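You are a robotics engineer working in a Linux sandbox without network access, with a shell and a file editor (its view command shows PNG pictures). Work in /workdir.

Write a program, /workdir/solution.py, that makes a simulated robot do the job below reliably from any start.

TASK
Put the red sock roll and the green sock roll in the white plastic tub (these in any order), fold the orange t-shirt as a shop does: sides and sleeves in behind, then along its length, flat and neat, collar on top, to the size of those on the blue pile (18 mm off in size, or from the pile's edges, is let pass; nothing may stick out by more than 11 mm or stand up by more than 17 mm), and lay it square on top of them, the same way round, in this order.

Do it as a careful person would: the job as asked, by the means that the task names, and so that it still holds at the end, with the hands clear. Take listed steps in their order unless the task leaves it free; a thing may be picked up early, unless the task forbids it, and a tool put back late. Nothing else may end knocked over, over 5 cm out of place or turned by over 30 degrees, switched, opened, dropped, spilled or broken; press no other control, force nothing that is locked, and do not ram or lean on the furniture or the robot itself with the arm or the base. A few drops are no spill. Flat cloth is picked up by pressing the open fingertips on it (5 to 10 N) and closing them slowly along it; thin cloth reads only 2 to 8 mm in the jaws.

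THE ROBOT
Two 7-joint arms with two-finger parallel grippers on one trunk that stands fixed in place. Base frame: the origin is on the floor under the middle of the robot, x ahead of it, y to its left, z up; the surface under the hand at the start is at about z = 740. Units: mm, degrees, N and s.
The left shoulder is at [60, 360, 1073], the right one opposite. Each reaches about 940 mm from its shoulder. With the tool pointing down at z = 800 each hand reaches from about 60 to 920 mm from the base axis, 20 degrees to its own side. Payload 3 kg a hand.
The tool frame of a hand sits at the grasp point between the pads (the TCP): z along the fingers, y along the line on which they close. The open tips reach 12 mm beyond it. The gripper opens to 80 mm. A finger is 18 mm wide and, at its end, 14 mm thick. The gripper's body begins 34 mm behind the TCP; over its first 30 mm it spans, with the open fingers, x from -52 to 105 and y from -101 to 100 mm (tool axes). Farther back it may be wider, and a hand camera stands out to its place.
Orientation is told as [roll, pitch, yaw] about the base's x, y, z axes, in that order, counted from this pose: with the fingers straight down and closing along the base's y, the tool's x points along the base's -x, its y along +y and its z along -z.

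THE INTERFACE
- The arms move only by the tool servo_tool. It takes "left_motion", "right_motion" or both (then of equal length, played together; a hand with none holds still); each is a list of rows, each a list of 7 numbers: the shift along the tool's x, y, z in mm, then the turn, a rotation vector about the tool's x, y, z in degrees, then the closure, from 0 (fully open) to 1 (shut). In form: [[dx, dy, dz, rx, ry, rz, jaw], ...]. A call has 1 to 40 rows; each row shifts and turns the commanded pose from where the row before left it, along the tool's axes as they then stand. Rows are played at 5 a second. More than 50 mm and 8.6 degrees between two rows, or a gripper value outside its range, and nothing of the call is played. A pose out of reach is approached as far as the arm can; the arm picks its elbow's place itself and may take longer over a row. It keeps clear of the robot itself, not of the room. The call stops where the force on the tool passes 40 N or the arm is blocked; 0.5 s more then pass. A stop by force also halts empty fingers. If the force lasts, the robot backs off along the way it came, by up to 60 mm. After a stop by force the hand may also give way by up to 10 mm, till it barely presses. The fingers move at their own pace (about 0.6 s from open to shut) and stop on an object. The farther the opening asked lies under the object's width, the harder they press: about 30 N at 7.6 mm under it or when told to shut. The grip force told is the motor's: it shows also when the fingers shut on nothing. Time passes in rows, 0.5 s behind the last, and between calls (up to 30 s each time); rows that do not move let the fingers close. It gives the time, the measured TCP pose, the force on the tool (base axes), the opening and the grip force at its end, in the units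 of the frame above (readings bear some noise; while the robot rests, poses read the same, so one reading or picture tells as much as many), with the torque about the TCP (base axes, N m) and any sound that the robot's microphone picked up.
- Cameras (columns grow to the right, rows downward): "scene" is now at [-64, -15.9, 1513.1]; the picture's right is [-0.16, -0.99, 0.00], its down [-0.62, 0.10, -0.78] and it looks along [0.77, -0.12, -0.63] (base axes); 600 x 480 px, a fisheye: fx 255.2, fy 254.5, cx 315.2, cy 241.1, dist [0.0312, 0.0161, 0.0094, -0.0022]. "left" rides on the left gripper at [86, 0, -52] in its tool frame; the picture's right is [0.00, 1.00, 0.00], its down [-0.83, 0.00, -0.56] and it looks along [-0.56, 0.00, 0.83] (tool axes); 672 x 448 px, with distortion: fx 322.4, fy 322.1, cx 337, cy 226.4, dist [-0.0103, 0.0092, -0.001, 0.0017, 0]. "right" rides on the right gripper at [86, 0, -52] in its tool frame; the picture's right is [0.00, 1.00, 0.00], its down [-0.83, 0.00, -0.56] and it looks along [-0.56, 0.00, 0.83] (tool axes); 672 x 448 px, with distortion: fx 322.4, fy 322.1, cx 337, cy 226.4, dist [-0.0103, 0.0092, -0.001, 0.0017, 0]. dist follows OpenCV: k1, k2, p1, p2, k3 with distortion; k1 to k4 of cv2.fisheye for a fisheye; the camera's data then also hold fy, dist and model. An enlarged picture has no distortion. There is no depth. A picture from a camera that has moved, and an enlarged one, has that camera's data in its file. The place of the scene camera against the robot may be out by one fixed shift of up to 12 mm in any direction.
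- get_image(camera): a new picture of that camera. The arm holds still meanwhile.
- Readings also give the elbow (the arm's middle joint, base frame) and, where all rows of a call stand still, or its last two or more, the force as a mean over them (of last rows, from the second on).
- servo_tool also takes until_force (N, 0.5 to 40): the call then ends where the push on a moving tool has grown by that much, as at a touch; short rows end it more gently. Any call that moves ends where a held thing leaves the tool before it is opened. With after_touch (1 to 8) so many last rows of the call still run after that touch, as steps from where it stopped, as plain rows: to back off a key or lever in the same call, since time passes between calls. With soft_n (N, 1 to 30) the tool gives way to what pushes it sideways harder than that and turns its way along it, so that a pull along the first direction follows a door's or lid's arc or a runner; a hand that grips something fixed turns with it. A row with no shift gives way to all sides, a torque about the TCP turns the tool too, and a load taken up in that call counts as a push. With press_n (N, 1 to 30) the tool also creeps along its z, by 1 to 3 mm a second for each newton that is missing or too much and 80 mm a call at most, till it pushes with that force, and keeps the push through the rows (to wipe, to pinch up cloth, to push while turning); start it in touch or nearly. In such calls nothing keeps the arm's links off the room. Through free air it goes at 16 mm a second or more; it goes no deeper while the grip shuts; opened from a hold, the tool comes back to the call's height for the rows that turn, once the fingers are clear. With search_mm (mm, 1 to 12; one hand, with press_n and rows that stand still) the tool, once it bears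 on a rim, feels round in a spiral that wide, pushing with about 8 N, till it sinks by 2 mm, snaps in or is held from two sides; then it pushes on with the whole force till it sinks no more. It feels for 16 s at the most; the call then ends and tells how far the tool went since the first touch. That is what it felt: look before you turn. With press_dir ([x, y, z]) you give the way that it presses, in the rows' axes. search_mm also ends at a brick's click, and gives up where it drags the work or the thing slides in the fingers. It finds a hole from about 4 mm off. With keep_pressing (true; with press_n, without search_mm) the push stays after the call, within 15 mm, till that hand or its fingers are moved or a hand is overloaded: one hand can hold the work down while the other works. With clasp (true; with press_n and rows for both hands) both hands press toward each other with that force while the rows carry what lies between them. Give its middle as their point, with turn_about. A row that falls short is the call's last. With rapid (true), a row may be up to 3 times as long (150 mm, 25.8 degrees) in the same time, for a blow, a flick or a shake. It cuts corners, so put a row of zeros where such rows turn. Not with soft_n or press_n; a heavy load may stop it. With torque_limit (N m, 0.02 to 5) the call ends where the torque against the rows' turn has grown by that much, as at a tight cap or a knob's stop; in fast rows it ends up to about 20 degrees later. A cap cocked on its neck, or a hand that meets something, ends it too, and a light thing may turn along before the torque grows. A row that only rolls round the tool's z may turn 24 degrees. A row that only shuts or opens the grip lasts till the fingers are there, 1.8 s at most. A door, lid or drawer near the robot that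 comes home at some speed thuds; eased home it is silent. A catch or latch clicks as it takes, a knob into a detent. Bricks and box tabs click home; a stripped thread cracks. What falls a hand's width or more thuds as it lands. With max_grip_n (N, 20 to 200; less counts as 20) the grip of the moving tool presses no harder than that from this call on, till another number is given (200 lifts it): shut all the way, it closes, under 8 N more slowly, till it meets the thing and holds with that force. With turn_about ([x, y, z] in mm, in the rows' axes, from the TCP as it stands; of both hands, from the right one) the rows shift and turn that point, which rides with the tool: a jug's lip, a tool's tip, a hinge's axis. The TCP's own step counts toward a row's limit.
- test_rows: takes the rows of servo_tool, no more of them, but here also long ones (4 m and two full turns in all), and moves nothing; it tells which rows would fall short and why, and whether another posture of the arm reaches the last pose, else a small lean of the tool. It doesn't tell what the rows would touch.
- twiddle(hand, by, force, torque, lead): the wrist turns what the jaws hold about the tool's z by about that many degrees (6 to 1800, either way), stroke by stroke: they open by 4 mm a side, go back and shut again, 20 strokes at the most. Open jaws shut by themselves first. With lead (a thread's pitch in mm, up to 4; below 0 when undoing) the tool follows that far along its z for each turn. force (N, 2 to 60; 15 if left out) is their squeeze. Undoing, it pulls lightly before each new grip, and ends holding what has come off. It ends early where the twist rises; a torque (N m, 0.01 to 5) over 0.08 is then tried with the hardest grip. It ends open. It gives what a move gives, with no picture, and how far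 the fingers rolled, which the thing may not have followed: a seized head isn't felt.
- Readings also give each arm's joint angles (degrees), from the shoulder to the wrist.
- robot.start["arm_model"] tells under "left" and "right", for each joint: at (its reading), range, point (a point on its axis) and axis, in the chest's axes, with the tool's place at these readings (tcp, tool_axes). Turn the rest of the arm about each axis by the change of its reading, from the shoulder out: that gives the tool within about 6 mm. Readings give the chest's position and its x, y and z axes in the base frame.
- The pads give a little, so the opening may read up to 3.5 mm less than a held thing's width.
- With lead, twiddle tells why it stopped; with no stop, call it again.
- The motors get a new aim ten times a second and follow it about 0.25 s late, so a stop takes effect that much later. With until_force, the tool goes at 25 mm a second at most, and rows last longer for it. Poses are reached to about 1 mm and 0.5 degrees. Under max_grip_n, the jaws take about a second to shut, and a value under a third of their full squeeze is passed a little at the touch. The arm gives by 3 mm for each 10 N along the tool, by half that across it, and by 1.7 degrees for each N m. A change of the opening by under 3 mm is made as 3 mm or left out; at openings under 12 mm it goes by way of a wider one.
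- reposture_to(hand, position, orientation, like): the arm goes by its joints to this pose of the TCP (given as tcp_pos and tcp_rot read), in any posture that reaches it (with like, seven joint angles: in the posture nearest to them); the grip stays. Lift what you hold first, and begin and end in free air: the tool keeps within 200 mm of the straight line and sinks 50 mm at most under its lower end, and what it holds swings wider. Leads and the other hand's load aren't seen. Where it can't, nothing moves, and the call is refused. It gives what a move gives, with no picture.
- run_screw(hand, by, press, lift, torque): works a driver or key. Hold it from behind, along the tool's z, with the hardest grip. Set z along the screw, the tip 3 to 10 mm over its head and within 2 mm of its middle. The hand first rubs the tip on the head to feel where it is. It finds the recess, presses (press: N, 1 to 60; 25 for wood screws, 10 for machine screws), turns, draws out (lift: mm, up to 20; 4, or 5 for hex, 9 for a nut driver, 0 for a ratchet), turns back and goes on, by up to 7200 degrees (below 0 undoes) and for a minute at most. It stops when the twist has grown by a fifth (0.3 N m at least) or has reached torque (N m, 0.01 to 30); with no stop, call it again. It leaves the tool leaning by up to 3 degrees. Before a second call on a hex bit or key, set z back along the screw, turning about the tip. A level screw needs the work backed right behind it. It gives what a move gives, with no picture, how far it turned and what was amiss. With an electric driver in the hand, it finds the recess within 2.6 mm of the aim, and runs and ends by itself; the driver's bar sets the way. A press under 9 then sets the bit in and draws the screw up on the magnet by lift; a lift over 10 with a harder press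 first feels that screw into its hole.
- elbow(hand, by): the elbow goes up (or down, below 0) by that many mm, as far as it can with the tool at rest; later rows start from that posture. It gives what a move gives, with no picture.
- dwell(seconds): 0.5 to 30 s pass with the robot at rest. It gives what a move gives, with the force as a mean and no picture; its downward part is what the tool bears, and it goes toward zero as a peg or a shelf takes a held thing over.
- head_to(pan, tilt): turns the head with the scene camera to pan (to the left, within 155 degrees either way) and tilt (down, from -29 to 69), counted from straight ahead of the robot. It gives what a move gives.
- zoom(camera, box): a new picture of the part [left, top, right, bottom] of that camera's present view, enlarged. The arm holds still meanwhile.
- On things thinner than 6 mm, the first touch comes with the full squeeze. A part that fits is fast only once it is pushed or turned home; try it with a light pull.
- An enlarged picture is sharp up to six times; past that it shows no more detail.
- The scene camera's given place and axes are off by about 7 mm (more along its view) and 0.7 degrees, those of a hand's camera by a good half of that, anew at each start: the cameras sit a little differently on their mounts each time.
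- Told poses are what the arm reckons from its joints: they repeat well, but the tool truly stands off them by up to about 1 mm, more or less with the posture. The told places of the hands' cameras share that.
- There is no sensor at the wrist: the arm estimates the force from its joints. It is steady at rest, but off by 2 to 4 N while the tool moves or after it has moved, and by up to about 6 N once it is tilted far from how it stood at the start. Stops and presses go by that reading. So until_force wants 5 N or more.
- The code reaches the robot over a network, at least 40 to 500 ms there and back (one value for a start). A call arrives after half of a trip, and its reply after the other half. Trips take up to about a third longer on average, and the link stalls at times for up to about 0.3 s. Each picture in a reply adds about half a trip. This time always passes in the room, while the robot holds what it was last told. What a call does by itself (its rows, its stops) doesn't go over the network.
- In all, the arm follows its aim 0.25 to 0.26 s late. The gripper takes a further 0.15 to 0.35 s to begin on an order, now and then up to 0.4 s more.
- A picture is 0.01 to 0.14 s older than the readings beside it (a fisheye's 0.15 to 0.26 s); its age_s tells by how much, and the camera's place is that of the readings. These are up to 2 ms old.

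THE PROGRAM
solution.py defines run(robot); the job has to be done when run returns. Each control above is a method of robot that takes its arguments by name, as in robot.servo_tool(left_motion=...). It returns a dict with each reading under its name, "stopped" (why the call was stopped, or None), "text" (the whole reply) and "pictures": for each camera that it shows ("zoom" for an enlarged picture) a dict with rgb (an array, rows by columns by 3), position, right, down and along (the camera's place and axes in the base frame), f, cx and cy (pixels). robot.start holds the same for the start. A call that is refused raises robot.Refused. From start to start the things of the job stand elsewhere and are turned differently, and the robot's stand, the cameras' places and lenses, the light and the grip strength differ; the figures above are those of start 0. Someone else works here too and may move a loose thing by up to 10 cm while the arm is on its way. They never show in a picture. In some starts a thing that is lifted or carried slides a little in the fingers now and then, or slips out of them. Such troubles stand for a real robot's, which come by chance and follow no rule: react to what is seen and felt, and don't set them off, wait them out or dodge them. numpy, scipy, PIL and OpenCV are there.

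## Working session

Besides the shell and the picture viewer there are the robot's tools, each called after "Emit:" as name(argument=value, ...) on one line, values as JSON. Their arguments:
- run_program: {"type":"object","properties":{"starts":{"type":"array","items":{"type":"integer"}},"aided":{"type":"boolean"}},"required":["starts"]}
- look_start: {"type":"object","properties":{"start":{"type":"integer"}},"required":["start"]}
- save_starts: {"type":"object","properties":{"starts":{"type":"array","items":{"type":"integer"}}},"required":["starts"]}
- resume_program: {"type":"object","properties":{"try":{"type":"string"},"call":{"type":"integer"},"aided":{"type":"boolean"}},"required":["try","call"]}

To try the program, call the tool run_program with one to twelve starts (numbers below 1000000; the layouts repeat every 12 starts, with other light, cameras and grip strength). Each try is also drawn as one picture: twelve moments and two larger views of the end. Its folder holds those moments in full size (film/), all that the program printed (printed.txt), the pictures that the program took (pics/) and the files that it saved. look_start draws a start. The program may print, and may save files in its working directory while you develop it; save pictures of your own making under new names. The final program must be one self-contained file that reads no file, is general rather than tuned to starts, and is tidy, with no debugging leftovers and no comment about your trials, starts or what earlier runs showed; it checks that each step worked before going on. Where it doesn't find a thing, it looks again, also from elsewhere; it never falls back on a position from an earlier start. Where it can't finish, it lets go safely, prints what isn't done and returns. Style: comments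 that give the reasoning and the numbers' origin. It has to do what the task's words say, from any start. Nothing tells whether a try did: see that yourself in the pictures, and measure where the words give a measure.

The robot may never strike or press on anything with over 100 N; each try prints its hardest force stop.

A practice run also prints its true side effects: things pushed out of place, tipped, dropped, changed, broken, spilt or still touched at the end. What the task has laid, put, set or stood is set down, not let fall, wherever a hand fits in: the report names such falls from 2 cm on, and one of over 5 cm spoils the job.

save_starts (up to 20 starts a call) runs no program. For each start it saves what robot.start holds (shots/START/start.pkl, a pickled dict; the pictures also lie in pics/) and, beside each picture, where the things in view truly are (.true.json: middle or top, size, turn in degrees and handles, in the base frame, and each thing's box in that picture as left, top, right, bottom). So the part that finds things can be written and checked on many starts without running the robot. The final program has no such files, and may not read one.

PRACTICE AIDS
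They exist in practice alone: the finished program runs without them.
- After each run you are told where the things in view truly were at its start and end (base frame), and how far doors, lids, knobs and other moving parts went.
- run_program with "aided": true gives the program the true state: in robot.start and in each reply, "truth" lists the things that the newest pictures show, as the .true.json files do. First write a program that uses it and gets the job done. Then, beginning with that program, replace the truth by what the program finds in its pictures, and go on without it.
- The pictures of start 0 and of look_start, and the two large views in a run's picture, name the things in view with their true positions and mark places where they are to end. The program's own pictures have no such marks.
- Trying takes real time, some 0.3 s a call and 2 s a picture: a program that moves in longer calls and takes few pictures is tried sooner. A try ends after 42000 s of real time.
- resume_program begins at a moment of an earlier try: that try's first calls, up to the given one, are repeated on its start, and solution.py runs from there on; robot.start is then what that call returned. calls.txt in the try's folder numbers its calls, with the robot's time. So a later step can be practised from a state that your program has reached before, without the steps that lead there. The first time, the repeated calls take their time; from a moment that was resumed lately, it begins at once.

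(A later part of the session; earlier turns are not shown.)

```bash
cd /workdir && cat src/d_cell.py src/e_socks.py
```

```text
# ---------------------------------------------------------------- the work place

CLEAR = TABLE + 115                           # tips at this height pass over all that is on the table


class Cell:
    """The robot at its table: its arms, its corrected cameras and what it has found there."""

    def __init__(self, robot):
        self.robot = robot
        self.arms = Arms(robot)
        self.errors = {h: np.zeros(6) for h in HANDS}
        self.boxes = {}                       # where the things are now
        self.home = {}                        # where those were that have been pushed aside
        self.front = None                     # x of the table's front edge
        self.left_edge = np.inf               # y of its left edge
        self.lane = None                      # y of the middle of the shirt when it lies open
        self.hem = None                       # and of its hem

    def picture(self, hand):
        raw = self.robot.get_image(camera=hand)["pictures"][hand]
        return remounted(dict(raw, hand=hand, tool=tool_axes(self.arms.at(hand))), self.errors[hand])

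    def parked(self, hand):
        """High on the hand's own side, out of the other's way."""
        return pose((500.0, 540.0 * SIDE[hand]), TABLE + 290)

    def viewpoint(self, hand, y, lean=-10.0):
        """Leaned back a little at this height, the camera sees from the table's front edge to x = 930."""
        y = np.clip(y * SIDE[hand], -100.0, 540.0) * SIDE[hand]
        return pose((670.0, y), TABLE + 363, lean=(lean, 0.0))

    def travel(self, **goals):
        """Take empty hands to poses in free air, rising first where they are low."""
        here = {h: self.arms.at(h) for h in goals}
        low = {h: changed(p, z=CLEAR) for h, p in here.items() if p[2] < CLEAR - 5}
        self.arms.must(*([low] if low else []), goals)

    def view(self, hand, y, lean=-10.0):
        goals, other = {hand: self.viewpoint(hand, y, lean)}, OTHER[hand]
        if abs(self.arms.at(other)[1] - goals[hand][1]) < 330 and not self.arms.holds(other):
            goals[other] = self.parked(other)
        self.travel(**goals)
        return self.picture(hand)

    def find(self, name, hand, picture=None):
        """Look for a thing: in the picture at hand, where it was last seen, then along the table."""
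        box = find_box(picture, name, self.left_edge) if picture else None
        places = [(hand, self.boxes[name].middle[1])] if name in self.boxes else []
        places += [(h, y * SIDE[h]) for h in (hand, OTHER[hand]) for y in (330.0, 130.0, 530.0)]
        for h, y in places:
            far = name == "tub" or name in self.boxes and self.boxes[name].middle[0] > 850
            for lean in (14.0, 26.0) if far else (-6.0, -16.0):
                box = box or find_box(self.view(h, y, lean), name, self.left_edge)
        if box is None:
            raise Trouble("the %s was not found" % name)
        if "pile" in name and name in self.boxes:     # its outline does not tell its collar from its sides
            box = box.turned_like(self.boxes[name].turn)
        self.boxes[name] = box
        return box

    def survey(self):
        """Calibrate both hand cameras on the bare middle of the table, then find its edges and the things."""
        pictures = []
        for hand in HANDS:
            side = SIDE[hand]
            for goal in (pose((640.0, 130.0 * side), TABLE + 358, 0.0, lean=(-10.0, 0.0)),
                         pose((660.0, 60.0 * side), TABLE + 218, -90.0 * side),
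                         pose((705.0, 40.0 * side), TABLE + 248, -180.0 * side, lean=(25.0, 0.0))):
                self.arms.must({hand: goal, OTHER[hand]: self.parked(OTHER[hand])})
                pictures.append(self.picture(hand))
        self.errors = mount_errors(pictures)
        self.front = self.arms.front = table_edges(remounted(pictures[0], self.errors["left"]))[0]
        self.travel(**{h: self.viewpoint(h, 350.0 * SIDE[h], -6.0) for h in HANDS})
        picture = self.picture("left")
        self.left_edge = table_edges(picture)[1]
        self.find("basket", "left", picture)
        self.find("pile", "right", self.picture("right"))

    def obstacles(self):
        return [self.boxes[name] for name in ("basket", "pile", "tub") if name in self.boxes]

    def push(self, name, hand, contact, places):
        """Bring the hand against a thing, move that through these places and look where it is.

        contact(box, play) is the hand's pose against the box, or that many mm short of it. Both
        open fingers bear on the thing, 94 mm apart, so that it takes the hand's turn as well.
        """
        box = self.boxes[name]
        self.home.setdefault(name.split()[-1], box)
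        start = contact(box, 18.0)
        self.travel(**{hand: changed(start, z=CLEAR)})
        if self.arms.go({hand: changed(start, z=box.top + 32), "speed": 30}, {hand: start, "speed": 14}):
            legs = [{hand: contact(place, 0.0), "speed": 22} for place in places]
            # A light thing judders as it slides, which can trip the force stop on the way.
            if not self.arms.go({hand: contact(box, 0.0), "speed": 9}, *legs) and len(legs) == 1:
                self.arms.go(*legs)
            here = self.arms.at(hand)
            self.arms.go({hand: changed(here, xy=here[:2] + (contact(places[-1], 12.0) - contact(places[-1], 0.0))[:2])})
            self.boxes[name] = places[-1]
        return self.find(name, hand)

    def move_basket(self, goal, within):
        """Push the empty basket away by its near wall, or draw it back by the inside of that wall."""
        def contact(box, play):
            # Half a finger is 9 mm. The tips reach 22 mm below the rim, so the body stays above it.
            beyond = -7 - play if way[0] > 0 else 20 + play
            return pose(box.middle + (beyond - box.length / 2) * heading(box.turn), box.top - 22, box.turn)

        for _ in range(3):
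            way = goal.middle - self.boxes["basket"].middle
            if np.linalg.norm(way) > within:
                self.push("basket", "left", contact, [goal])

    def push_pile(self, name, face, aside, places):
        """Push the pile by its lower shirt, which carries what lies on it.

        The face is counted in quarter turns from the fold's, and the hand bears on it that far aside.
        """
        # The folded shirts narrow toward the fold, so their sides slant by about 4 degrees.
        slant = (0, 86, 180, -86)[face % 4]
        # The lean keeps all but the tips off the upper layers. The wrist cannot wind so far that
        # the camera is always on the outside, and over the pile it needs more lean.
        flip, lean = (0, 15.0) if min(wrap(p.turn + slant) for p in places) > -45 else (180, 22.0)

        def contact(box, play):
            inward = wrap(box.turn + slant)
            xy = box.middle - ((112 if face % 2 else 124) + play) * heading(inward) + aside * across(heading(inward))
            return pose(xy, TABLE + 11, inward + flip, OPEN, lean * heading(inward))

        return self.push(name, "right", contact, places)

    def turn_pile(self, name, turn, side):
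        """Turn the pile by pushing it in arcs along the table, to the left (side 1) or right (-1).

        It follows an arc of 210 mm radius if the hand bears 40 mm off its middle. Half way the next
        face takes over. A quarter turn takes it 300 mm along, and 35 mm toward the robot on the way left.
        """
        for _ in range(4):
            box = self.boxes[name]
            if abs(turn - box.turn) < 12:
                return
            sense = np.sign(turn - box.turn)
            face = round((90 * side - box.turn - 15 * sense) / 90)
            inward = box.turn + 90 * face
            step = sense * min(abs(turn - box.turn), 50 + 4 * side + sense * (90 * side - inward))
            centre = box.middle + sense * 210 * across(heading(inward))
            self.push_pile(name, face, -sense * 40, [box.moved(centre - sense * 210 * across(heading(inward + t)), box.turn + t)
                                                     for t in np.linspace(0, step, 5)[1:]])

    def slide_pile(self, name, goal, within):
        """Push the pile until it is seen within that many mm of the box goal, and half as many degrees."""
        for _ in range(4):
            box = self.boxes[name]
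            way = goal.middle - box.middle
            if np.linalg.norm(way) < within and abs(goal.turn - box.turn) < within / 2:
                return
            # The far face is out of reach.
            face = max((k for k in range(4) if heading(box.turn + 90 * k)[0] > -0.7), key=lambda k: way @ heading(box.turn + 90 * k))
            inward = heading(goal.turn + 90 * face)
            # It takes a run to steer the pile or to turn it. What is too much is pushed back next.
            run = max(1.5 * abs(way @ across(inward)), 2.5 * abs(goal.turn - box.turn))
            extra = max(0.0, run - way @ inward) if abs(inward[1]) > 0.7 else 0.0
            self.push_pile(name, face, 0.0, [goal.moved(goal.middle + extra * inward, goal.turn)])


# ---------------------------------------------------------------- socks
# The tub stands at the end of the arm's reach. The hand gets there only leaning outward, and it
# can lean only with its camera on the far side. So a roll is taken across its width with that
# lean, turned to point away from the robot and set down in one half of the tub.

SOCKS = ("red sock roll", "green sock roll")
SOCK_SLOT = 35.0                              # half a roll and some play from the tub's middle
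SOCK_FREE = 60.0                              # a roll is 53 mm wide when the jaws stop squeezing it
SOCK_OFFSET = 6.0                             # gripped this far toward its near end, for reach
SOCK_LEAN = 26.0


def over_tub(cell, hand, opening):
    """Look down into the tub from above its near side, and note where it stands now.

    A held roll hides the lower half of the picture. What is left spans 210 mm of the table, so
    a tub that was moved may take a second look from farther out or in.
    """
    tub = cell.boxes["tub"]
    out = unit(tub.middle - shoulder(hand)[:2])
    for short in (120.0, 60.0, 180.0, 230.0):
        cell.travel(**{hand: pose(tub.middle - short * out, TABLE + 310, bearing(out) - 180 * SIDE[hand], opening, 25 * out)})
        picture = cell.picture(hand)
        seen = find_box(picture, "tub")
        if seen:
            cell.boxes["tub"] = seen
            return picture
    raise Trouble("the tub is out of sight")


def socks_in_tub(cell, picture):
    """The middles of the rolls that lie in the tub."""
    inside = {}
    for name in SOCKS:
        points = points_of(opened(plan(picture, TABLE + 30, coloured(picture, THINGS[name][0])) > 0.5, 3))
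        # A wall or the other roll may hide much of a roll, whose outline has 3000 mm2.
        if len(points) * GRID ** 2 > 500 and cell.boxes["tub"].gap(np.median(points, axis=0)) < -8:
            inside[name] = np.median(points, axis=0)
    return inside


def take_sock(cell, hand, name):
    arms = cell.arms
    sock = cell.find(name, hand)
    for _ in range(4):
        # The camera looks along the roll. It goes to the side that needs the least winding of the wrist.
        yaw = min((sock.turn + k * 180 for k in range(-2, 3)), key=lambda y: abs(y + 100 * SIDE[hand]))
        toward = -heading(yaw)
        cell.travel(**{hand: pose(sock.middle - 50 * toward, TABLE + 125, yaw, OPEN, 12 * toward)})
        # A last look from close by, in case the roll was moved while the arm was on its way.
        again = find_box(cell.picture(hand), name)
        if again is None or np.linalg.norm(again.middle - sock.middle) > 8 or abs(wrap(again.turn - sock.turn, 180)) > 12:
            sock = cell.boxes[name] = again or cell.find(name, hand)
            continue
        pile = cell.boxes["pile"]
        level = pile.top if pile.gap(again.middle) < 0 else TABLE
        grips = [pose(again.middle - SOCK_OFFSET * toward, level + 15, yaw, 76.0, lean * toward)
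                 for lean in np.arange(SOCK_LEAN, -1.0, -2.0)]
        grip = next((p for p in grips if clearance(p, cell.obstacles()) >= 5), grips[-1])
        arms.must({hand: changed(grip, z=grip[2] + 50)})
        if arms.go({hand: grip, "speed": 10}, until_force=10):
            arms.go({hand: changed(grip, opening=SHUT)})
        arms.go({hand: changed(arms.at(hand), z=grip[2] + 100), "speed": 30})
        return arms.holds(hand) and arms.width(hand) > 12
    return False


def set_sock_down(cell, hand, taken):
    """Set the held roll in the half of the tub that is free. Returns without it if it was lost."""
    arms = cell.arms
    over_tub(cell, hand, SHUT)
    tub = cell.boxes["tub"]
    along = heading(tub.turn)
    out = across(along) * np.sign(across(along) @ (tub.middle - shoulder(hand)[:2]))
    slots = [tub.middle + s * SOCK_SLOT * along for s in (-1, 1)]
    slot = max(slots, key=lambda s: min([np.linalg.norm(s - t) for t in taken] or [np.linalg.norm(s - shoulder(hand)[:2])]))
    # The tub is 119 mm wide inside and the roll 64 mm long, so the roll may lie 12 mm short of the middle.
    spot = pose(slot - (12 + SOCK_OFFSET) * out, TABLE + 19, arms.at(hand)[3], SHUT, SOCK_LEAN * out)
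    spot[3] += wrap(bearing(-out) - spot[3])
    # With more lean the gripper's body comes down to the rim, and the roll is let go some mm higher.
    spot[2] += max(0.0, tub.top + 2 - body_points(reachable(hand, spot))[:, 2].min())
    arms.must({hand: changed(spot, z=TABLE + 100)}, {hand: changed(spot, z=TABLE + 68), "speed": 20})
    if arms.holds(hand):
        arms.go({hand: spot, "speed": 8}, until_force=7)
        arms.go({hand: changed(arms.at(hand), opening=SOCK_FREE)})
    arms.must({hand: changed(arms.at(hand), z=CLEAR), "speed": 25})


def put_socks_away(cell, hand="right"):
    cell.find("tub", hand)
    inside = {}
    for _ in range(7):
        left_out = [name for name in SOCKS if name not in inside]
        if not left_out:
            return
        try:
            if take_sock(cell, hand, left_out[0]):
                set_sock_down(cell, hand, list(inside.values()))
        except Trouble as trouble:
            print("socks:", trouble)
        if cell.arms.holds(hand):
            raise Trouble("no way to set the %s down" % left_out[0])
        inside = socks_in_tub(cell, over_tub(cell, hand, OPEN))
    raise Trouble("the sock rolls are not both in the tub")
```

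```bash
cd /workdir && cat src/f_outline.py src/g_cloth.py
```

```text
# ---------------------------------------------------------------- the shirt's outline
# Points of the flat shirt are given as (aside, down): mm from its middle line and from the line
# through the collar's tips. The figures are measured on pictures of the shirt lying flat.

NECK = [(0, 18), (30, 13), (57, 0), (69, 11)]
SHOULDER = [(152, 44), (215, 80)]
CUFF = [(273, 127), (222, 212)]
HALF_WIDTH, LENGTH = 180.0, 485.0


def mirrored(points):
    return [(-aside, down) for aside, down in reversed(points)]


# Stretches of the outline, all running round the shirt the same way, for the side with aside > 0.
TOP_PART = mirrored(NECK[1:]) + NECK + SHOULDER
SLEEVE_PART = NECK + SHOULDER + CUFF
HEM_PART = [(HALF_WIDTH, LENGTH - 140), (HALF_WIDTH, LENGTH), (HALF_WIDTH - 170, LENGTH)]


class Lie:
    """How a flat part of the shirt lies: where its pattern's origin is, and the bearing of "down"."""

    def __init__(self, origin, turn, misfit=0.0):
        self.origin, self.turn, self.misfit = np.asarray(origin, float), turn, misfit

    def at(self, points):
        points = np.asarray(points, float)
        return self.origin + points[..., 1:] * heading(self.turn) - points[..., :1] * across(heading(self.turn))

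    def pattern(self, points):
        d = np.asarray(points, float) - self.origin
        return np.stack([-d @ across(heading(self.turn)), d @ heading(self.turn)], -1)


class Sight:
    """The shirt as one picture shows it on the level plane at height z."""

    def __init__(self, picture, z, front):
        self.picture, self.z = picture, z
        found = patches(opened(plan(picture, z, coloured(picture, "orange")) > 0.5, 3), 2500.0)
        if not found:
            raise Trouble("the shirt is not in view")
        self.mask = found[0]
        self.points = points_of(self.mask)
        # Where the cloth hangs over the table's edge or leaves the picture, its outline tells nothing.
        shown = plan(picture, z, unhidden(picture).astype(np.float32)) > 0.9
        self.known = (cv2.erode(shown.astype(np.uint8), np.ones((5, 5))) > 0) & (PLAN_X[:, None] > front)
        depth = [cv2.distanceTransform(m.astype(np.uint8), cv2.DIST_L2, 5) for m in (~self.mask, self.mask)]
        self.outside = GRID * (depth[0] - depth[1] + self.mask - 0.5)
        contours = cv2.findContours(self.mask.astype(np.uint8), cv2.RETR_EXTERNAL, cv2.CHAIN_APPROX_NONE)[0]
        columns, rows = max(contours, key=len)[:, 0].T
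        self.rim = to_base(rows, columns)[self.known[rows, columns]]

    def _errors(self, points, wanted, order):
        """By how much points are farther out of the cloth than wanted. Unseen ones count as 6 mm."""
        columns, rows = np.moveaxis(to_plan(points), -1, 0)
        error = map_coordinates(self.outside, [rows, columns], order=order, mode="nearest") - wanted
        return np.where(map_coordinates(self.known, [rows, columns], order=0), error, 6.0)

    def fit(self, part, side, turn, leeway):
        """The lie at which a stretch of the pattern, on that side (1 or -1), best follows the outline.

        Probes 4 mm inside and outside of the stretch are tried all along the outline and at all
        turns within the leeway, and the best tries are refined. The misfit is their mean error in mm.
        """
        corners = np.array(part, float)
        run = np.r_[0.0, np.cumsum(np.linalg.norm(np.diff(corners, axis=0), axis=1))]
        line = np.stack([np.interp(np.arange(0.0, run[-1], 8.0), run, c) for c in corners.T], 1)
        step = np.gradient(line, axis=0)
        outward = np.c_[step[:, 1], -step[:, 0]] / np.linalg.norm(step, axis=1)[:, None]
        probes = np.vstack([line + 4 * outward, line - 4 * outward]) * (side, 1)
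        wanted = np.repeat([4.0, -4.0], len(line))
        anchor = line[len(line) // 4] * (side, 1)
        tries = []
        for angle in np.arange(turn - leeway, turn + leeway + 1, 5.0):
            shape = Lie((0, 0), angle).at(probes - anchor)
            cost = np.minimum(np.abs(self._errors(self.rim[::3, None] + shape, wanted, 0)), 12).mean(1)
            tries.append((cost.min(), *self.rim[::3][cost.argmin()], angle))
        lies = []
        for _, *guess in sorted(tries)[:3]:
            best = least_squares(lambda g: self._errors(Lie(g[:2], g[2]).at(probes - anchor), wanted, 1), guess,
                                 loss="cauchy", f_scale=2.0, x_scale=(1, 1, 0.4), max_nfev=20)
            lies.append(Lie(Lie(best.x[:2], best.x[2]).at(-anchor), best.x[2], np.minimum(np.abs(best.fun), 12).mean()))
        return min(lies, key=lambda lie: lie.misfit)

    def tip(self, direction):
        """The shirt's farthest point that way, and the direction from it into the cloth."""
        reach = self.points @ direction
        tip = self.points[reach > reach.max() - 3].mean(0)
        return tip, unit(self.points[np.linalg.norm(self.points - tip, axis=1) < 45].mean(0) - tip)

    def edge(self, lie, side, begin, end):
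        """How far aside, at those two distances down, the straight line along one long edge runs."""
        aside, down = lie.pattern(self.points).T
        steps = np.arange(begin, end, 10.0)
        bands = [(d + 5, (side * aside[(down >= d) & (down < d + 10)]).max()) for d in steps if ((down >= d) & (down < d + 10)).any()]
        at, reach = np.array(bands).T
        line = least_squares(lambda k: np.interp(at, (begin, end), k) - reach, [np.median(reach)] * 2, loss="cauchy", f_scale=2.0)
        return side * line.x

    def ends(self, lie, aside):
        """How far down the cloth begins and ends on the line that far aside."""
        across_line, down = lie.pattern(self.points).T
        down = down[np.abs(across_line - aside) < 4]
        if len(down) < 100:
            raise Trouble("the shirt is not where its outline said")
        return np.percentile(down, [0.2, 99.8]) + (-GRID / 2, GRID / 2)

    def ring(self, lie):
        """How much darker than the cloth beside it the seam is that only the front's collar has.

        That seam follows an ellipse 67 mm wide and 70 mm deep. It is sought within 8 mm of there,
        on the near side only, since a folded sleeve may lie on the other.
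        """
        light = np.log(cv2.GaussianBlur(self.picture["rgb"][..., 1].astype(np.float32), (0, 0), 0.5) + 3)
        angles = np.radians(np.arange(-62.0, 0.0, 1.0))
        shifts = np.mgrid[-8:9:1.0, -3:14:1.0].reshape(2, -1).T[:, None]

        def along(grown):
            flat = lie.at(shifts + np.c_[(67 + grown) * np.sin(angles), (70 + grown) * np.cos(angles)])
            columns, rows = project(self.picture, np.dstack([flat, np.full(flat.shape[:2], self.z)]))
            return map_coordinates(light, [rows, columns], order=1, mode="nearest")

        return np.clip((along(-4.0) + along(9.0)) / 2 - along(0.0), -0.1, 0.1).mean(1).max()


# ---------------------------------------------------------------- handling cloth

PINCH_FORCE = 8.0                             # flat cloth wants 5 to 10 N
PINCH = 40.0                                  # opening that gathers a ridge of 20 mm between the pads
RIDGE = PINCH / 2
LOOSE = 48.0                                  # opening that lets a bunch of cloth go
AJAR = 16.0                                   # and one that just frees a ridge


def touching(p, level=TABLE):
    """Pose p at the height at which the lowest corner of its fingers, 18 by 14 mm, meets the level."""
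    axes = tool_axes(p)
    return changed(p, z=level + 9 * abs(axes[2, 0]) + (p[6] / 2 + 14) * abs(axes[2, 1]))


def pinch_pose(cell, hand, xy, ridge, opening=PINCH, slack=0.0):
    """The best pose that pinches up a ridge with about that bearing at the flat point xy.

    The hand leans where reach or the things on the table ask for it, rather about the line of
    closing than along it, since both tips should touch.
    """
    options = [(abs(tilt) + 3 * abs(cant) + 0.8 * abs(off) + 0.1 * abs(yaw - ridge), yaw, tilt, cant)
               for off in np.arange(-slack, slack + 1, 10.0) for k in range(-2, 3)
               for yaw in [ridge + off + 180 * k] if yaw_fits(hand, xy, yaw)
               for tilt in range(-36, 21, 4) for cant in (-12, -6, 0, 6, 12)]
    for _, yaw, tilt, cant in sorted(options):
        p = touching(pose(xy, TABLE, yaw, opening, tilt * heading(yaw) + cant * across(heading(yaw))))
        if wrist_distance(hand, p) <= WRIST_REACH and clearance(p, cell.obstacles()) >= 5:
            return p
    raise Trouble("the %s hand cannot pinch at %s" % (hand, np.round(xy)))


def pinch(cell, **grips):
    """Press the open tips on the cloth and shut them. A hand that caught nothing tries again, wider and slower."""
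    arms = cell.arms

    def above(height, speed, **change):
        return {**{h: changed(p, z=p[2] + height, **change) for h, p in grips.items()}, "speed": speed}

    arms.must(above(85, ROW_SHIFT), above(35, 25), above(8, 14))
    for closing_rows, next_opening in ((1, 46.0), (3, 58.0), (3, None)):
        here = {h: arms.at(h) for h in grips}
        # Pressing creeps at 16 mm a second or more. Seven rows cover the last 8 mm and build up the force.
        if not arms.go({**here, "rows": 7}, {**{h: changed(p, opening=SHUT) for h, p in here.items()}, "rows": closing_rows},
                       press_n=PINCH_FORCE):
            arms.go({h: changed(arms.at(h), opening=SHUT) for h in grips})
        grips = {h: p for h, p in grips.items() if not arms.holds(h)}
        if not grips:
            return
        if next_opening:
            arms.must(above(8, 14, opening=SHUT), above(8, 14, opening=next_opening))
    raise Trouble("a pinch caught no cloth")


def pinch_tip(cell, hand, tip, inward):
    """Take a corner of the shirt, with the ridge running into the cloth."""
    ridge = -90 * SIDE[hand] + wrap(bearing(inward) + 90 * SIDE[hand])
    pinch(cell, **{hand: pinch_pose(cell, hand, tip + 17 * inward, ridge, 46.0, slack=40.0)})


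def carry(cell, *legs, **options):
    """Move hands that hold the shirt, and make sure that they still do."""
    holding = [h for h in HANDS if cell.arms.holds(h)]
    done = cell.arms.go(*legs, **options)
    if not all(cell.arms.holds(h) for h in holding if cell.arms.opening[h] == SHUT):
        raise Trouble("the shirt slipped out of the fingers")
    if not done and not options:
        raise Trouble("a move with the shirt was cut short: %s" % (cell.arms.now["stopped"] or "out of reach"))
    return done


def release(poses):
    """The legs that let the cloth go at these poses and rise from it."""
    loose = {h: changed(p, opening=LOOSE) for h, p in poses.items() if h in HANDS}
    return [loose, {**{h: changed(p, z=p[2] + 40) for h, p in loose.items()}, "speed": 20},
            {h: changed(p, z=max(p[2] + 60, CLEAR)) for h, p in loose.items()}]


def ease_off(poses, opening=AJAR):
    """The legs that let a fold go. Fingers that barely open and rise slowly do not take it along."""
    ajar = {h: changed(p, opening=opening) for h, p in poses.items() if h in HANDS}
    return [ajar, {**{h: changed(p, z=p[2] + 40) for h, p in ajar.items()}, "speed": 14},
            {h: changed(p, z=p[2] + 105) for h, p in ajar.items()}]


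def keep_one(cell):
    """Open and park the hands, but for one that has hold of the shirt. Returns that hand, or None."""
    arms = cell.arms
    kept = next((h for h in HANDS if arms.holds(h)), None)
    idle = [h for h in HANDS if h != kept]
    arms.go({h: changed(arms.at(h), opening=OPEN) for h in idle})
    cell.travel(**{h: cell.parked(h) for h in idle})
    return kept


def look(cell, hand, y, z=TABLE + 3):
    return Sight(cell.view(hand, y), z, cell.front + 4)
```

```bash
cd /workdir && cat src/h_open.py src/i_fold.py
```

```text
# ---------------------------------------------------------------- opening the shirt out
# The lowest point of a hanging cloth is a corner, and a cloth that is trailed onto the table lies
# with that corner bare at its end. From a cuff it is the opposite corner of the hem. Held by
# those two, the other sleeve hangs free, and its shoulder is on the same side as the hem corner.
# Held by that shoulder and that corner, the whole shirt hangs open.

DIAGONAL = 520.0                              # cuff to hem corner is 577 mm, less the grips and some slack
FOLD = 107.0                                  # half the pile's width
SHOULDER_GRIP, HEM_GRIP = (FOLD, 44.0), (FOLD, LENGTH - 14)       # a whole finger inside the edge
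SIDE_SPAN = HEM_GRIP[1] - SHOULDER_GRIP[1]
CUFF_HANG = CUFF[0][0] + FOLD - RIDGE         # how low the far cuff hangs from a fold's line
HEM_AT = 368.0                                # as far left as the right hand can follow
PILE_WAITS = -425.0                           # from here a quarter turn brings the pile up to the folded shirt
FITS = 3.0                                    # a flat part fits the pattern to 1 or 2 mm, any other to 4 or more
FRONT_RING = 0.04                             # the front's collar seam reads 0.07 to 0.09, plain cloth 0.015


def empty_basket(cell):
    """Lift the heap out and trail it onto the table between the pile and the basket."""
    arms = cell.arms
    for height in (53.0, 35.0, 20.0, 20.0, None):
        picture = cell.view("left", cell.boxes["basket"].middle[1], -6.0)
        basket = cell.find("basket", "left", picture)
        cloth = points_of(opened(plan(picture, TABLE + 40, coloured(picture, "orange")) > 0.5, 5))
        cloth = cloth[basket.gap(cloth) < -12]
        if len(cloth) * GRID ** 2 < 400:
            return
        if height is None:
            raise Trouble("the shirt is still in the basket")
        middle = cloth[np.argmin(np.linalg.norm(cloth - cloth.mean(0), axis=1))]
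        along, aside = basket.local(middle)
        middle = basket.middle + np.clip(along, -120, 120) * heading(basket.turn) + np.clip(aside, -65, 65) * across(heading(basket.turn))
        grip = pose(middle, TABLE + height, basket.turn, PINCH)
        begin = max(cell.boxes["pile"].corners()[:, 1].max() + 50, -300.0)
        last = pose((660.0, basket.corners()[:, 1].min() - 70), TABLE + 60, 0.0, SHUT)
        try:
            arms.must({"left": changed(grip, z=CLEAR), "right": cell.parked("right")}, {"left": grip, "speed": 25},
                      {"left": changed(grip, opening=SHUT)})
            if arms.holds("left"):
                # The heap hangs 250 mm low. It goes down more gently than 45 degrees, so its end trails.
                carry(cell, {"left": pose(middle, TABLE + 350, 0.0, SHUT)}, {"left": changed(last, xy=(660.0, begin), z=TABLE + 300)},
                      {"left": changed(last, xy=(660.0, begin + 15), z=TABLE + 265)}, {"left": last, "speed": 40}, *release({"left": last}))
        except Trouble as trouble:
            print("emptying the basket:", trouble)
            let_go(cell)


def make_room(cell):
    """Push the basket and the pile out of the way, and choose where along the table the shirt is to lie."""
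    basket, pile = cell.boxes["basket"], cell.boxes["pile"]
    cell.move_basket(basket.moved((895 + basket.length / 2, max(basket.middle[1], 240.0)), 0.0), 25.0)
    if pile.middle[1] > PILE_WAITS + 25:
        cell.slide_pile("pile", pile.moved((pile.middle[0] - 10, PILE_WAITS), pile.turn), 25.0)
    cell.hem = min(HEM_AT, cell.left_edge - 20)
    # While the shirt is spread, its shoulder has to pass the tub.
    passing = cell.boxes["tub"].corners()[:, 1].max() + 50 + LENGTH - SHOULDER_GRIP[1]
    cell.lane = min(max(cell.hem - 5, passing), cell.left_edge - 20) - (LENGTH - HEM_GRIP[1]) - SIDE_SPAN / 2


def trail(cell, hand, *legs):
    """Hang the shirt from the hand and trail it toward the hand's side, then go on with the legs."""
    def spot(x, y, height):
        return {hand: pose((x, 20.0 + y * SIDE[hand]), TABLE + height, -55.0 * SIDE[hand], SHUT)}

    # The shirt hangs 550 mm low from a corner. The hand stays high enough to keep it off the pile.
    here = cell.arms.at(hand)
    carry(cell, {hand: changed(here, z=max(here[2], TABLE + 150)), OTHER[hand]: cell.parked(OTHER[hand])},
          spot(700, -80, 610), {**spot(720, -110, 590), "rows": 2}, spot(690, 60, 480), spot(650, 220, 390), *legs)


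def let_go(cell):
    """Lay the shirt on the middle of the table if a hand has it, and open both hands."""
    hand = keep_one(cell)
    if hand:
        last = {hand: pose((660.0, 20.0 + 100 * SIDE[hand]), TABLE + 90, -55.0 * SIDE[hand], SHUT)}
        trail(cell, hand, last, *release(last))


def take_end(cell, hand):
    """Trail the shirt from the hand and take its end with the other."""
    other, side = OTHER[hand], SIDE[hand]
    trail(cell, hand, {hand: pose((600.0, 20.0 + 330 * side), TABLE + 280, -55.0 * side, SHUT)})
    pinch_tip(cell, other, *look(cell, other, 20.0 - 80 * side, TABLE + 4).tip(heading(-100 * side)))


def pair(x, y, span, height, lead=(0.0, 0.0), yaw=85.0):
    """Both shut hands side by side about y. The left one is ahead by lead, in x and in height."""
    return {"left": pose((x + lead[0], y + span / 2), TABLE + height + lead[1], -yaw, SHUT),
            "right": pose((x, y - span / 2), TABLE + height, yaw, SHUT)}


def draw_apart(cell, place, span):
    """Lift the shirt to place(span). False if it comes taut before the hands are that far apart."""
    arms = cell.arms
    sure = min(np.linalg.norm(arms.at("left")[:3] - arms.at("right")[:3]) + 20, span - 10)
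    carry(cell, {h: changed(arms.at(h), z=max(arms.at(h)[2], TABLE + 80)) for h in HANDS}, place(sure))
    return carry(cell, {**place(span), "speed": 5}, until_force=10)


def lay_diagonal(cell, y):
    """Trail the part below the taut diagonal onto the table, away from its edge, and let the right hand go."""
    # That part hangs 340 mm low. Its end is drawn over the table's front edge, which smooths it.
    end = {"left": pose((860.0, y + 230), TABLE + 75, -85.0, SHUT), "right": pose((830.0, y - 220), TABLE + 60, 85.0, SHUT)}
    carry(cell, pair(cell.front - 40, y, DIAGONAL, 400), pair(cell.front - 40, y, DIAGONAL, 270), pair(660, y, DIAGONAL, 170),
          pair(825, y + 10, DIAGONAL - 20, 95), end, *release({"right": end["right"]}))


def find_shirt(cell):
    """A sight of the whole shirt, wherever it lies on the table."""
    for hand, y in (("right", -120.0), ("left", 150.0), ("right", -400.0), ("left", 400.0)):
        try:
            sight = look(cell, hand, y, TABLE + 6)
        except Trouble:
            continue
        middle = sight.points[:, 1].mean()
        return sight if abs(middle - y) < 120 else look(cell, "left" if middle > 0 else "right", middle, TABLE + 6)
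    raise Lost("the shirt is not on the table")


def take_by_side(cell, tries):
    """End with the right hand on a shoulder and the left on the hem corner below it."""
    arms = cell.arms
    y = max(60.0, cell.boxes["pile"].corners()[:, 1].max() + 255)
    for attempt in range(tries):
        try:
            if not any(arms.holds(h) for h in HANDS):
                pinch_tip(cell, "right", *find_shirt(cell).tip(heading(-90 + 35 * (attempt % 3))))
            hand = "right" if arms.holds("right") else "left"
            take_end(cell, hand)
            if not draw_apart(cell, lambda span: pair(720, 40, span, 420), DIAGONAL):
                # The first grip was not on a corner, but the second is.
                carry(cell, {hand: changed(arms.at(hand), opening=OPEN)}, {hand: cell.parked(hand)})
                continue
            lay_diagonal(cell, y)
            sight = look(cell, "right", y - 90)
            lie, mirror = sight.fit(SLEEVE_PART, -1, 38.0, 45.0), sight.fit(SLEEVE_PART, 1, -38.0, 45.0)
            note("sleeve", lie, mirror)
            if lie.misfit < min(mirror.misfit, FITS):
                pinch(cell, right=pinch_pose(cell, "right", lie.at((-FOLD, SHOULDER_GRIP[1])), lie.turn, slack=30.0))
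                return
            if mirror.misfit < FITS:          # the left hand had the cuff: begin again from the free sleeve
                arms.must(*release({"left": arms.at("left")}), {"left": cell.parked("left")})
                tip = mirror.at(CUFF[0])
                pinch_tip(cell, "right", tip, unit(mirror.at((200.0, 140.0)) - tip))
        except Trouble as trouble:
            print("opening the shirt:", trouble)
            keep_one(cell)
    raise Trouble("the shirt could not be opened out")


def spread(cell, lead, further):
    """Draw the shirt over the table's front edge, away from the robot, which smooths its near side.

    What lay beyond the grips comes to lie on top. The left hand is ahead by lead along the cloth if it
    holds the hem's corner, not the fold's line. The right one ends that much further on than the left.
    """
    def at(x, height, slope):
        poses = pair(cell.front + x, cell.lane, SIDE_SPAN, height, lead * heading(slope))
        poses["right"][0] += further * max(x, 0) / 300
        return poses

    draw_apart(cell, lambda span: pair(620, cell.lane, span, CUFF_HANG + 40, (0.0, lead)), SIDE_SPAN)
    end = at(300 if lead else 310, 35, 35)
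    carry(cell, at(-60, CUFF_HANG + 20, 90), at(-60, 200, 90), at(70, 120, 55), {**at(260, 70, 40), "speed": 40},
          {**end, "speed": 25}, *release(end))


def open_out(cell, tries):
    """Lay the shirt face down with its collar to the right and its far side folded in.

    Returns the sight of it, and the lies of its near sleeve and of its near hem corner.
    """
    cell.arms.raise_elbows()
    take_by_side(cell, tries)
    spread(cell, 60.0, 0.0)
    for turned in range(4):
        sight = look(cell, "left", cell.lane - 20)
        top, hem = sight.fit(TOP_PART, -1, 90.0, 30.0), sight.fit(HEM_PART, -1, 90.0, 30.0)
        right, left = top.at((-FOLD, SHOULDER_GRIP[1])), hem.at((-FOLD, HEM_GRIP[1]))
        span, misfit = np.linalg.norm(left - right), max(top.misfit, hem.misfit)
        note("spread", top, hem, span, sight.ring(top))
        if turned and sight.ring(top) < FRONT_RING and misfit < FITS and abs(span - SIDE_SPAN) < 20:
            return sight, top, hem
        if turned == 3 or misfit > FITS + 1.5 or not SIDE_SPAN - 80 < span < SIDE_SPAN + 25:
            break
        # Taken by the near fold's line and spread again, the shirt turns over with that side folded in.
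        ridge = bearing(left - right)
        pinch(cell, right=pinch_pose(cell, "right", right, ridge), left=pinch_pose(cell, "left", left, ridge - 180))
        spread(cell, 0.0, 40.0)               # far enough for the near cuff to come onto the table
    raise Trouble("the shirt does not lie open")


# ---------------------------------------------------------------- folding
# The shirt lies face down along the table, collar to the right, with its far side folded in.
# The near side is folded in too, then the collar's half is laid over the hem's. The hands cannot
# turn that packet without spoiling it, so the pile is turned to meet it, and back afterwards.

WIDTH = 210.0                                 # the pile's shirts look 205 to 215 mm wide
PACKET = 236.0                                # and 228 to 244 mm long
INSET = 18.0                                  # the near fold lies this far inside the table's edge
LOOP = 9.0                                    # cloth that goes into the round of a fold
CUFF_GRIP, CORNER_GRIP = (-256.0, 130.0), (-168.0, LENGTH - 12)   # 17 mm in from the near corners
SHOULDER_DEPTH, SHOULDER_PINCH, ARCH, STROKE = 9.0, 36.0, 150.0, 0.0
NOSE_PINCH, NOSE_LIFT = 40.0, 125.0


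def fold_near_side(cell, sight, top, hem):
    """Draw the shirt in by its near cuff and hem corner, and lay that side over."""
    span = (60.0, LENGTH - 20)
    fold = top.at(np.c_[sight.edge(top, 1, *span), span])
    lie = Lie(fold[0], bearing(fold[1] - fold[0]))
    grips = {"right": top.at(CUFF_GRIP), "left": hem.at(CORNER_GRIP)}
    aside, down = (dict(zip(grips, v)) for v in lie.pattern(list(grips.values())).T)
    flap = {h: -aside[h] - WIDTH for h in HANDS}
    note("far fold", top.pattern(fold[0]), hem.pattern(fold[1]), lie, flap["right"], flap["left"], sight.fit(SLEEVE_PART, -1, top.turn, 5.0))
    if not (110 < flap["right"] < 190 and 25 < flap["left"] < 100):
        raise Trouble("the far side is not folded as it should be")
    pinch(cell, right=pinch_pose(cell, "right", grips["right"], top.turn - 80, 46.0),
          left=pinch_pose(cell, "left", grips["left"], hem.turn - 135, 46.0))
    held = {h: cell.arms.at(h) for h in HANDS}

    def at(share, rise, speed):
        return {**{h: changed(p, xy=(cell.front + INSET - flap[h] + share * (2 * flap[h] - LOOP), cell.hem - 12 - down["left"] + down[h]),
                              z=TABLE + 14 + rise * (flap[h] - 14), lean=(0, 0)) for h, p in held.items()}, "speed": speed}

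    # The arc stays a tenth inside the circle about the fold, so that the rest of the shirt is not pulled.
    end = at(1, 0, 18)
    carry(cell, {h: changed(p, z=TABLE + 14) for h, p in held.items()}, at(0, 0, 26),
          at(0.12, 0.55, 30), at(0.5, 0.85, 30), at(0.85, 0.5, 30), end, *ease_off(end))


def pinch_ends(cell, far, spots, ridge, opening):
    """Pinch the right end of the folded shirt at a far and a near spot. Returns the two poses.

    The hands pass each other only if the far one leans no other way than along its arm and the
    near one leans back, with their cameras turned away from each other.
    """
    near, side = OTHER[far], SIDE[far]
    turn = {far: ridge - 22 * side, near: ridge + 8 * side}
    grips = {}
    for hand, spot in zip((far, near), spots):
        # A small cant brings the outer finger down to the table while the inner one is on the cloth.
        p = pose(spot, TABLE, turn[hand] - 180 * side * (hand == far), opening,
                 3 * across(heading(turn[hand])) + 28 * (hand == near) * heading(turn[hand]))
        while wrist_distance(hand, p) > WRIST_REACH and np.linalg.norm(p[4:6]) < 40:
            p[4:6] += heading(turn[hand])
        grips[hand] = touching(p)
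    cell.travel(**{h: changed(p, xy=p[:2] + (0, 130 * SIDE[h]), z=CLEAR + 40) for h, p in grips.items()})
    cell.arms.raise_elbows()
    pinch(cell, **grips)
    return {h: cell.arms.at(h) for h in HANDS}


def part_hands(cell):
    """Take the hands apart, each toward its own side, before they go anywhere else."""
    cell.travel(**{h: changed(p, xy=p[:2] + (0, 130 * SIDE[h]), z=max(p[2], CLEAR + 40)) for h in HANDS for p in [cell.arms.at(h)]})


def lengthwise(sight):
    """The box round a folded shirt that lies along the table, and a lie at its middle."""
    box = box_round(sight.points, TABLE).turned_like(90.0)
    return box, Lie(box.middle, box.turn)


def fold_in_half(cell):
    """Take the shoulders and lay them on the hem."""
    sight = look(cell, "left", cell.lane - 20, TABLE + 6)
    box, lie = lengthwise(sight)
    near, far = (sight.edge(lie, side, -200.0, 220.0) for side in (-1, 1))
    collar, hem = -box.length / 2, sight.ends(lie, 0.0)[1]
    note("strip", box, near, far, far - near, hem)
    if np.abs(far - near - WIDTH).max() > 45 or abs(box.length - LENGTH) > 30:
        raise Trouble("the sides are not folded as they should be")
    middle, half = (far + near) / 2, max((far[0] - near[0]) / 2 - 19, 84.0)
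    spots = np.array([(aside, sight.ends(lie, aside)[0] + SHOULDER_DEPTH) for aside in (middle[0] + half, middle[0] - half)])
    note("shoulders", spots - (0, collar))
    held = pinch_ends(cell, "left", lie.at(spots), lie.turn - 90, SHOULDER_PINCH)
    # The cloth in the pinch unfolds forward when it is let go, so the hands stop that much short.
    ways = {h: lie.at((middle[1] - middle[0], hem + collar - 2 * spot[1] - 12)) - lie.origin for h, spot in zip(HANDS, spots)}

    def at(share, rise, speed):
        return {**{h: changed(p, xy=p[:2] + share * ways[h], z=TABLE + 22 + rise * (ARCH - 22), lean=p[4:6] * (h == "right"))
                   for h, p in held.items()}, "speed": speed}

    end = at(1, 0, 20)
    ajar = {h: changed(end[h], opening=AJAR + 8) for h in HANDS}
    off = [ajar, {**{h: changed(p, xy=p[:2] + (0, STROKE), z=p[2] + 8) for h, p in ajar.items()}, "speed": 12}] if STROKE else []
    carry(cell, *(at(share, rise, 36) for share, rise in ((0.05, 0.3), (0.2, 0.8), (0.4, 1), (0.5, 1), (0.7, 0.72), (0.9, 0.28))),
          end, *off, *ease_off(off[-1] if off else end)[bool(off):])
    part_hands(cell)


def see_packet(cell):
    sight = look(cell, "left", cell.hem - 130, TABLE + 14)
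    box, lie = lengthwise(sight)
    near, far = (sight.edge(lie, side, -90.0, 90.0) for side in (-1, 1))
    note("packet", box, near, far, far - near, [sight.ends(lie, a) for a in (-80, -55, 0, 55, 80)])
    if abs(box.length - PACKET) > 45 or abs(box.width - WIDTH) > 45:
        raise Trouble("the shirt is not folded to the pile's size")
    return sight, box, lie, near, far


def draw_onto_pile(cell):
    """Take the packet by the ends of its fold and draw it up onto the pile."""
    sight, box, lie, near, far = see_packet(cell)
    pile = cell.boxes["pile"]
    middle, half = (far[0] + near[0]) / 2, max((far[0] - near[0]) / 2 - 16, 88.0)
    # The outer finger comes down just clear of the fold.
    nose = np.mean([sight.ends(lie, middle + side * (half - 12))[0] for side in (1, -1)])
    spots = np.array([(middle + side * half, nose + NOSE_PINCH / 2 - 5) for side in (1, -1)])
    held = pinch_ends(cell, "right", lie.at(spots), lie.turn - 90, NOSE_PINCH)
    goal = Lie(pile.middle, pile.turn).at(np.c_[spots[:, 0], [12 - box.length / 2] * 2])
    ways = {h: end - begin for h, begin, end in zip(("right", "left"), lie.at(spots), goal)}
    length = np.linalg.norm(ways["right"] + ways["left"]) / 2

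    def at(left, height, speed):
        # The way across is made up in the first 140 mm, so that the rest trails in line with the pile.
        moved = {h: way + left * heading(pile.turn) for h, way in ways.items()}
        if left > length - 140:
            moved = {h: (way + (length - 140) * heading(pile.turn)) * (length - left) / 140 for h, way in ways.items()}
        return {**{h: changed(p, xy=p[:2] + moved[h], z=TABLE + height, lean=p[4:6] * (h == "left")) for h, p in held.items()}, "speed": speed}

    top = pile.top - TABLE
    end = at(0, top + 7, 16)
    carry(cell, at(length - 12, 50, 20), at(length - 60, NOSE_LIFT, 30), at(length - 140, NOSE_LIFT, 30), at(70, 0.8 * NOSE_LIFT, 30),
          at(20, top + 17, 24), end, *ease_off(end, 28.0))
    part_hands(cell)


def fold_and_stack(cell, tries):
    fold_near_side(cell, *open_out(cell, tries))
    fold_in_half(cell)
    box = see_packet(cell)[1]
    cell.travel(left=cell.parked("left"))
    pile = cell.find("pile", "right")
    cell.turn_pile("pile", box.turn, 1)
    cell.slide_pile("pile", pile.moved(box.middle - (box.length + 122) * heading(box.turn), box.turn), 14.0)
    note("pile", cell.boxes["pile"])
    draw_onto_pile(cell)


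def put_back(cell):
    """Return what was pushed aside."""
    if "pile" in cell.home:
        cell.travel(left=cell.parked("left"))
        cell.boxes["full pile"] = cell.boxes["pile"]
        cell.turn_pile("full pile", cell.home["pile"].turn, -1)
        cell.slide_pile("full pile", cell.home["pile"], 25.0)
    if "basket" in cell.home:
        cell.move_basket(cell.home["basket"], 28.0)
```

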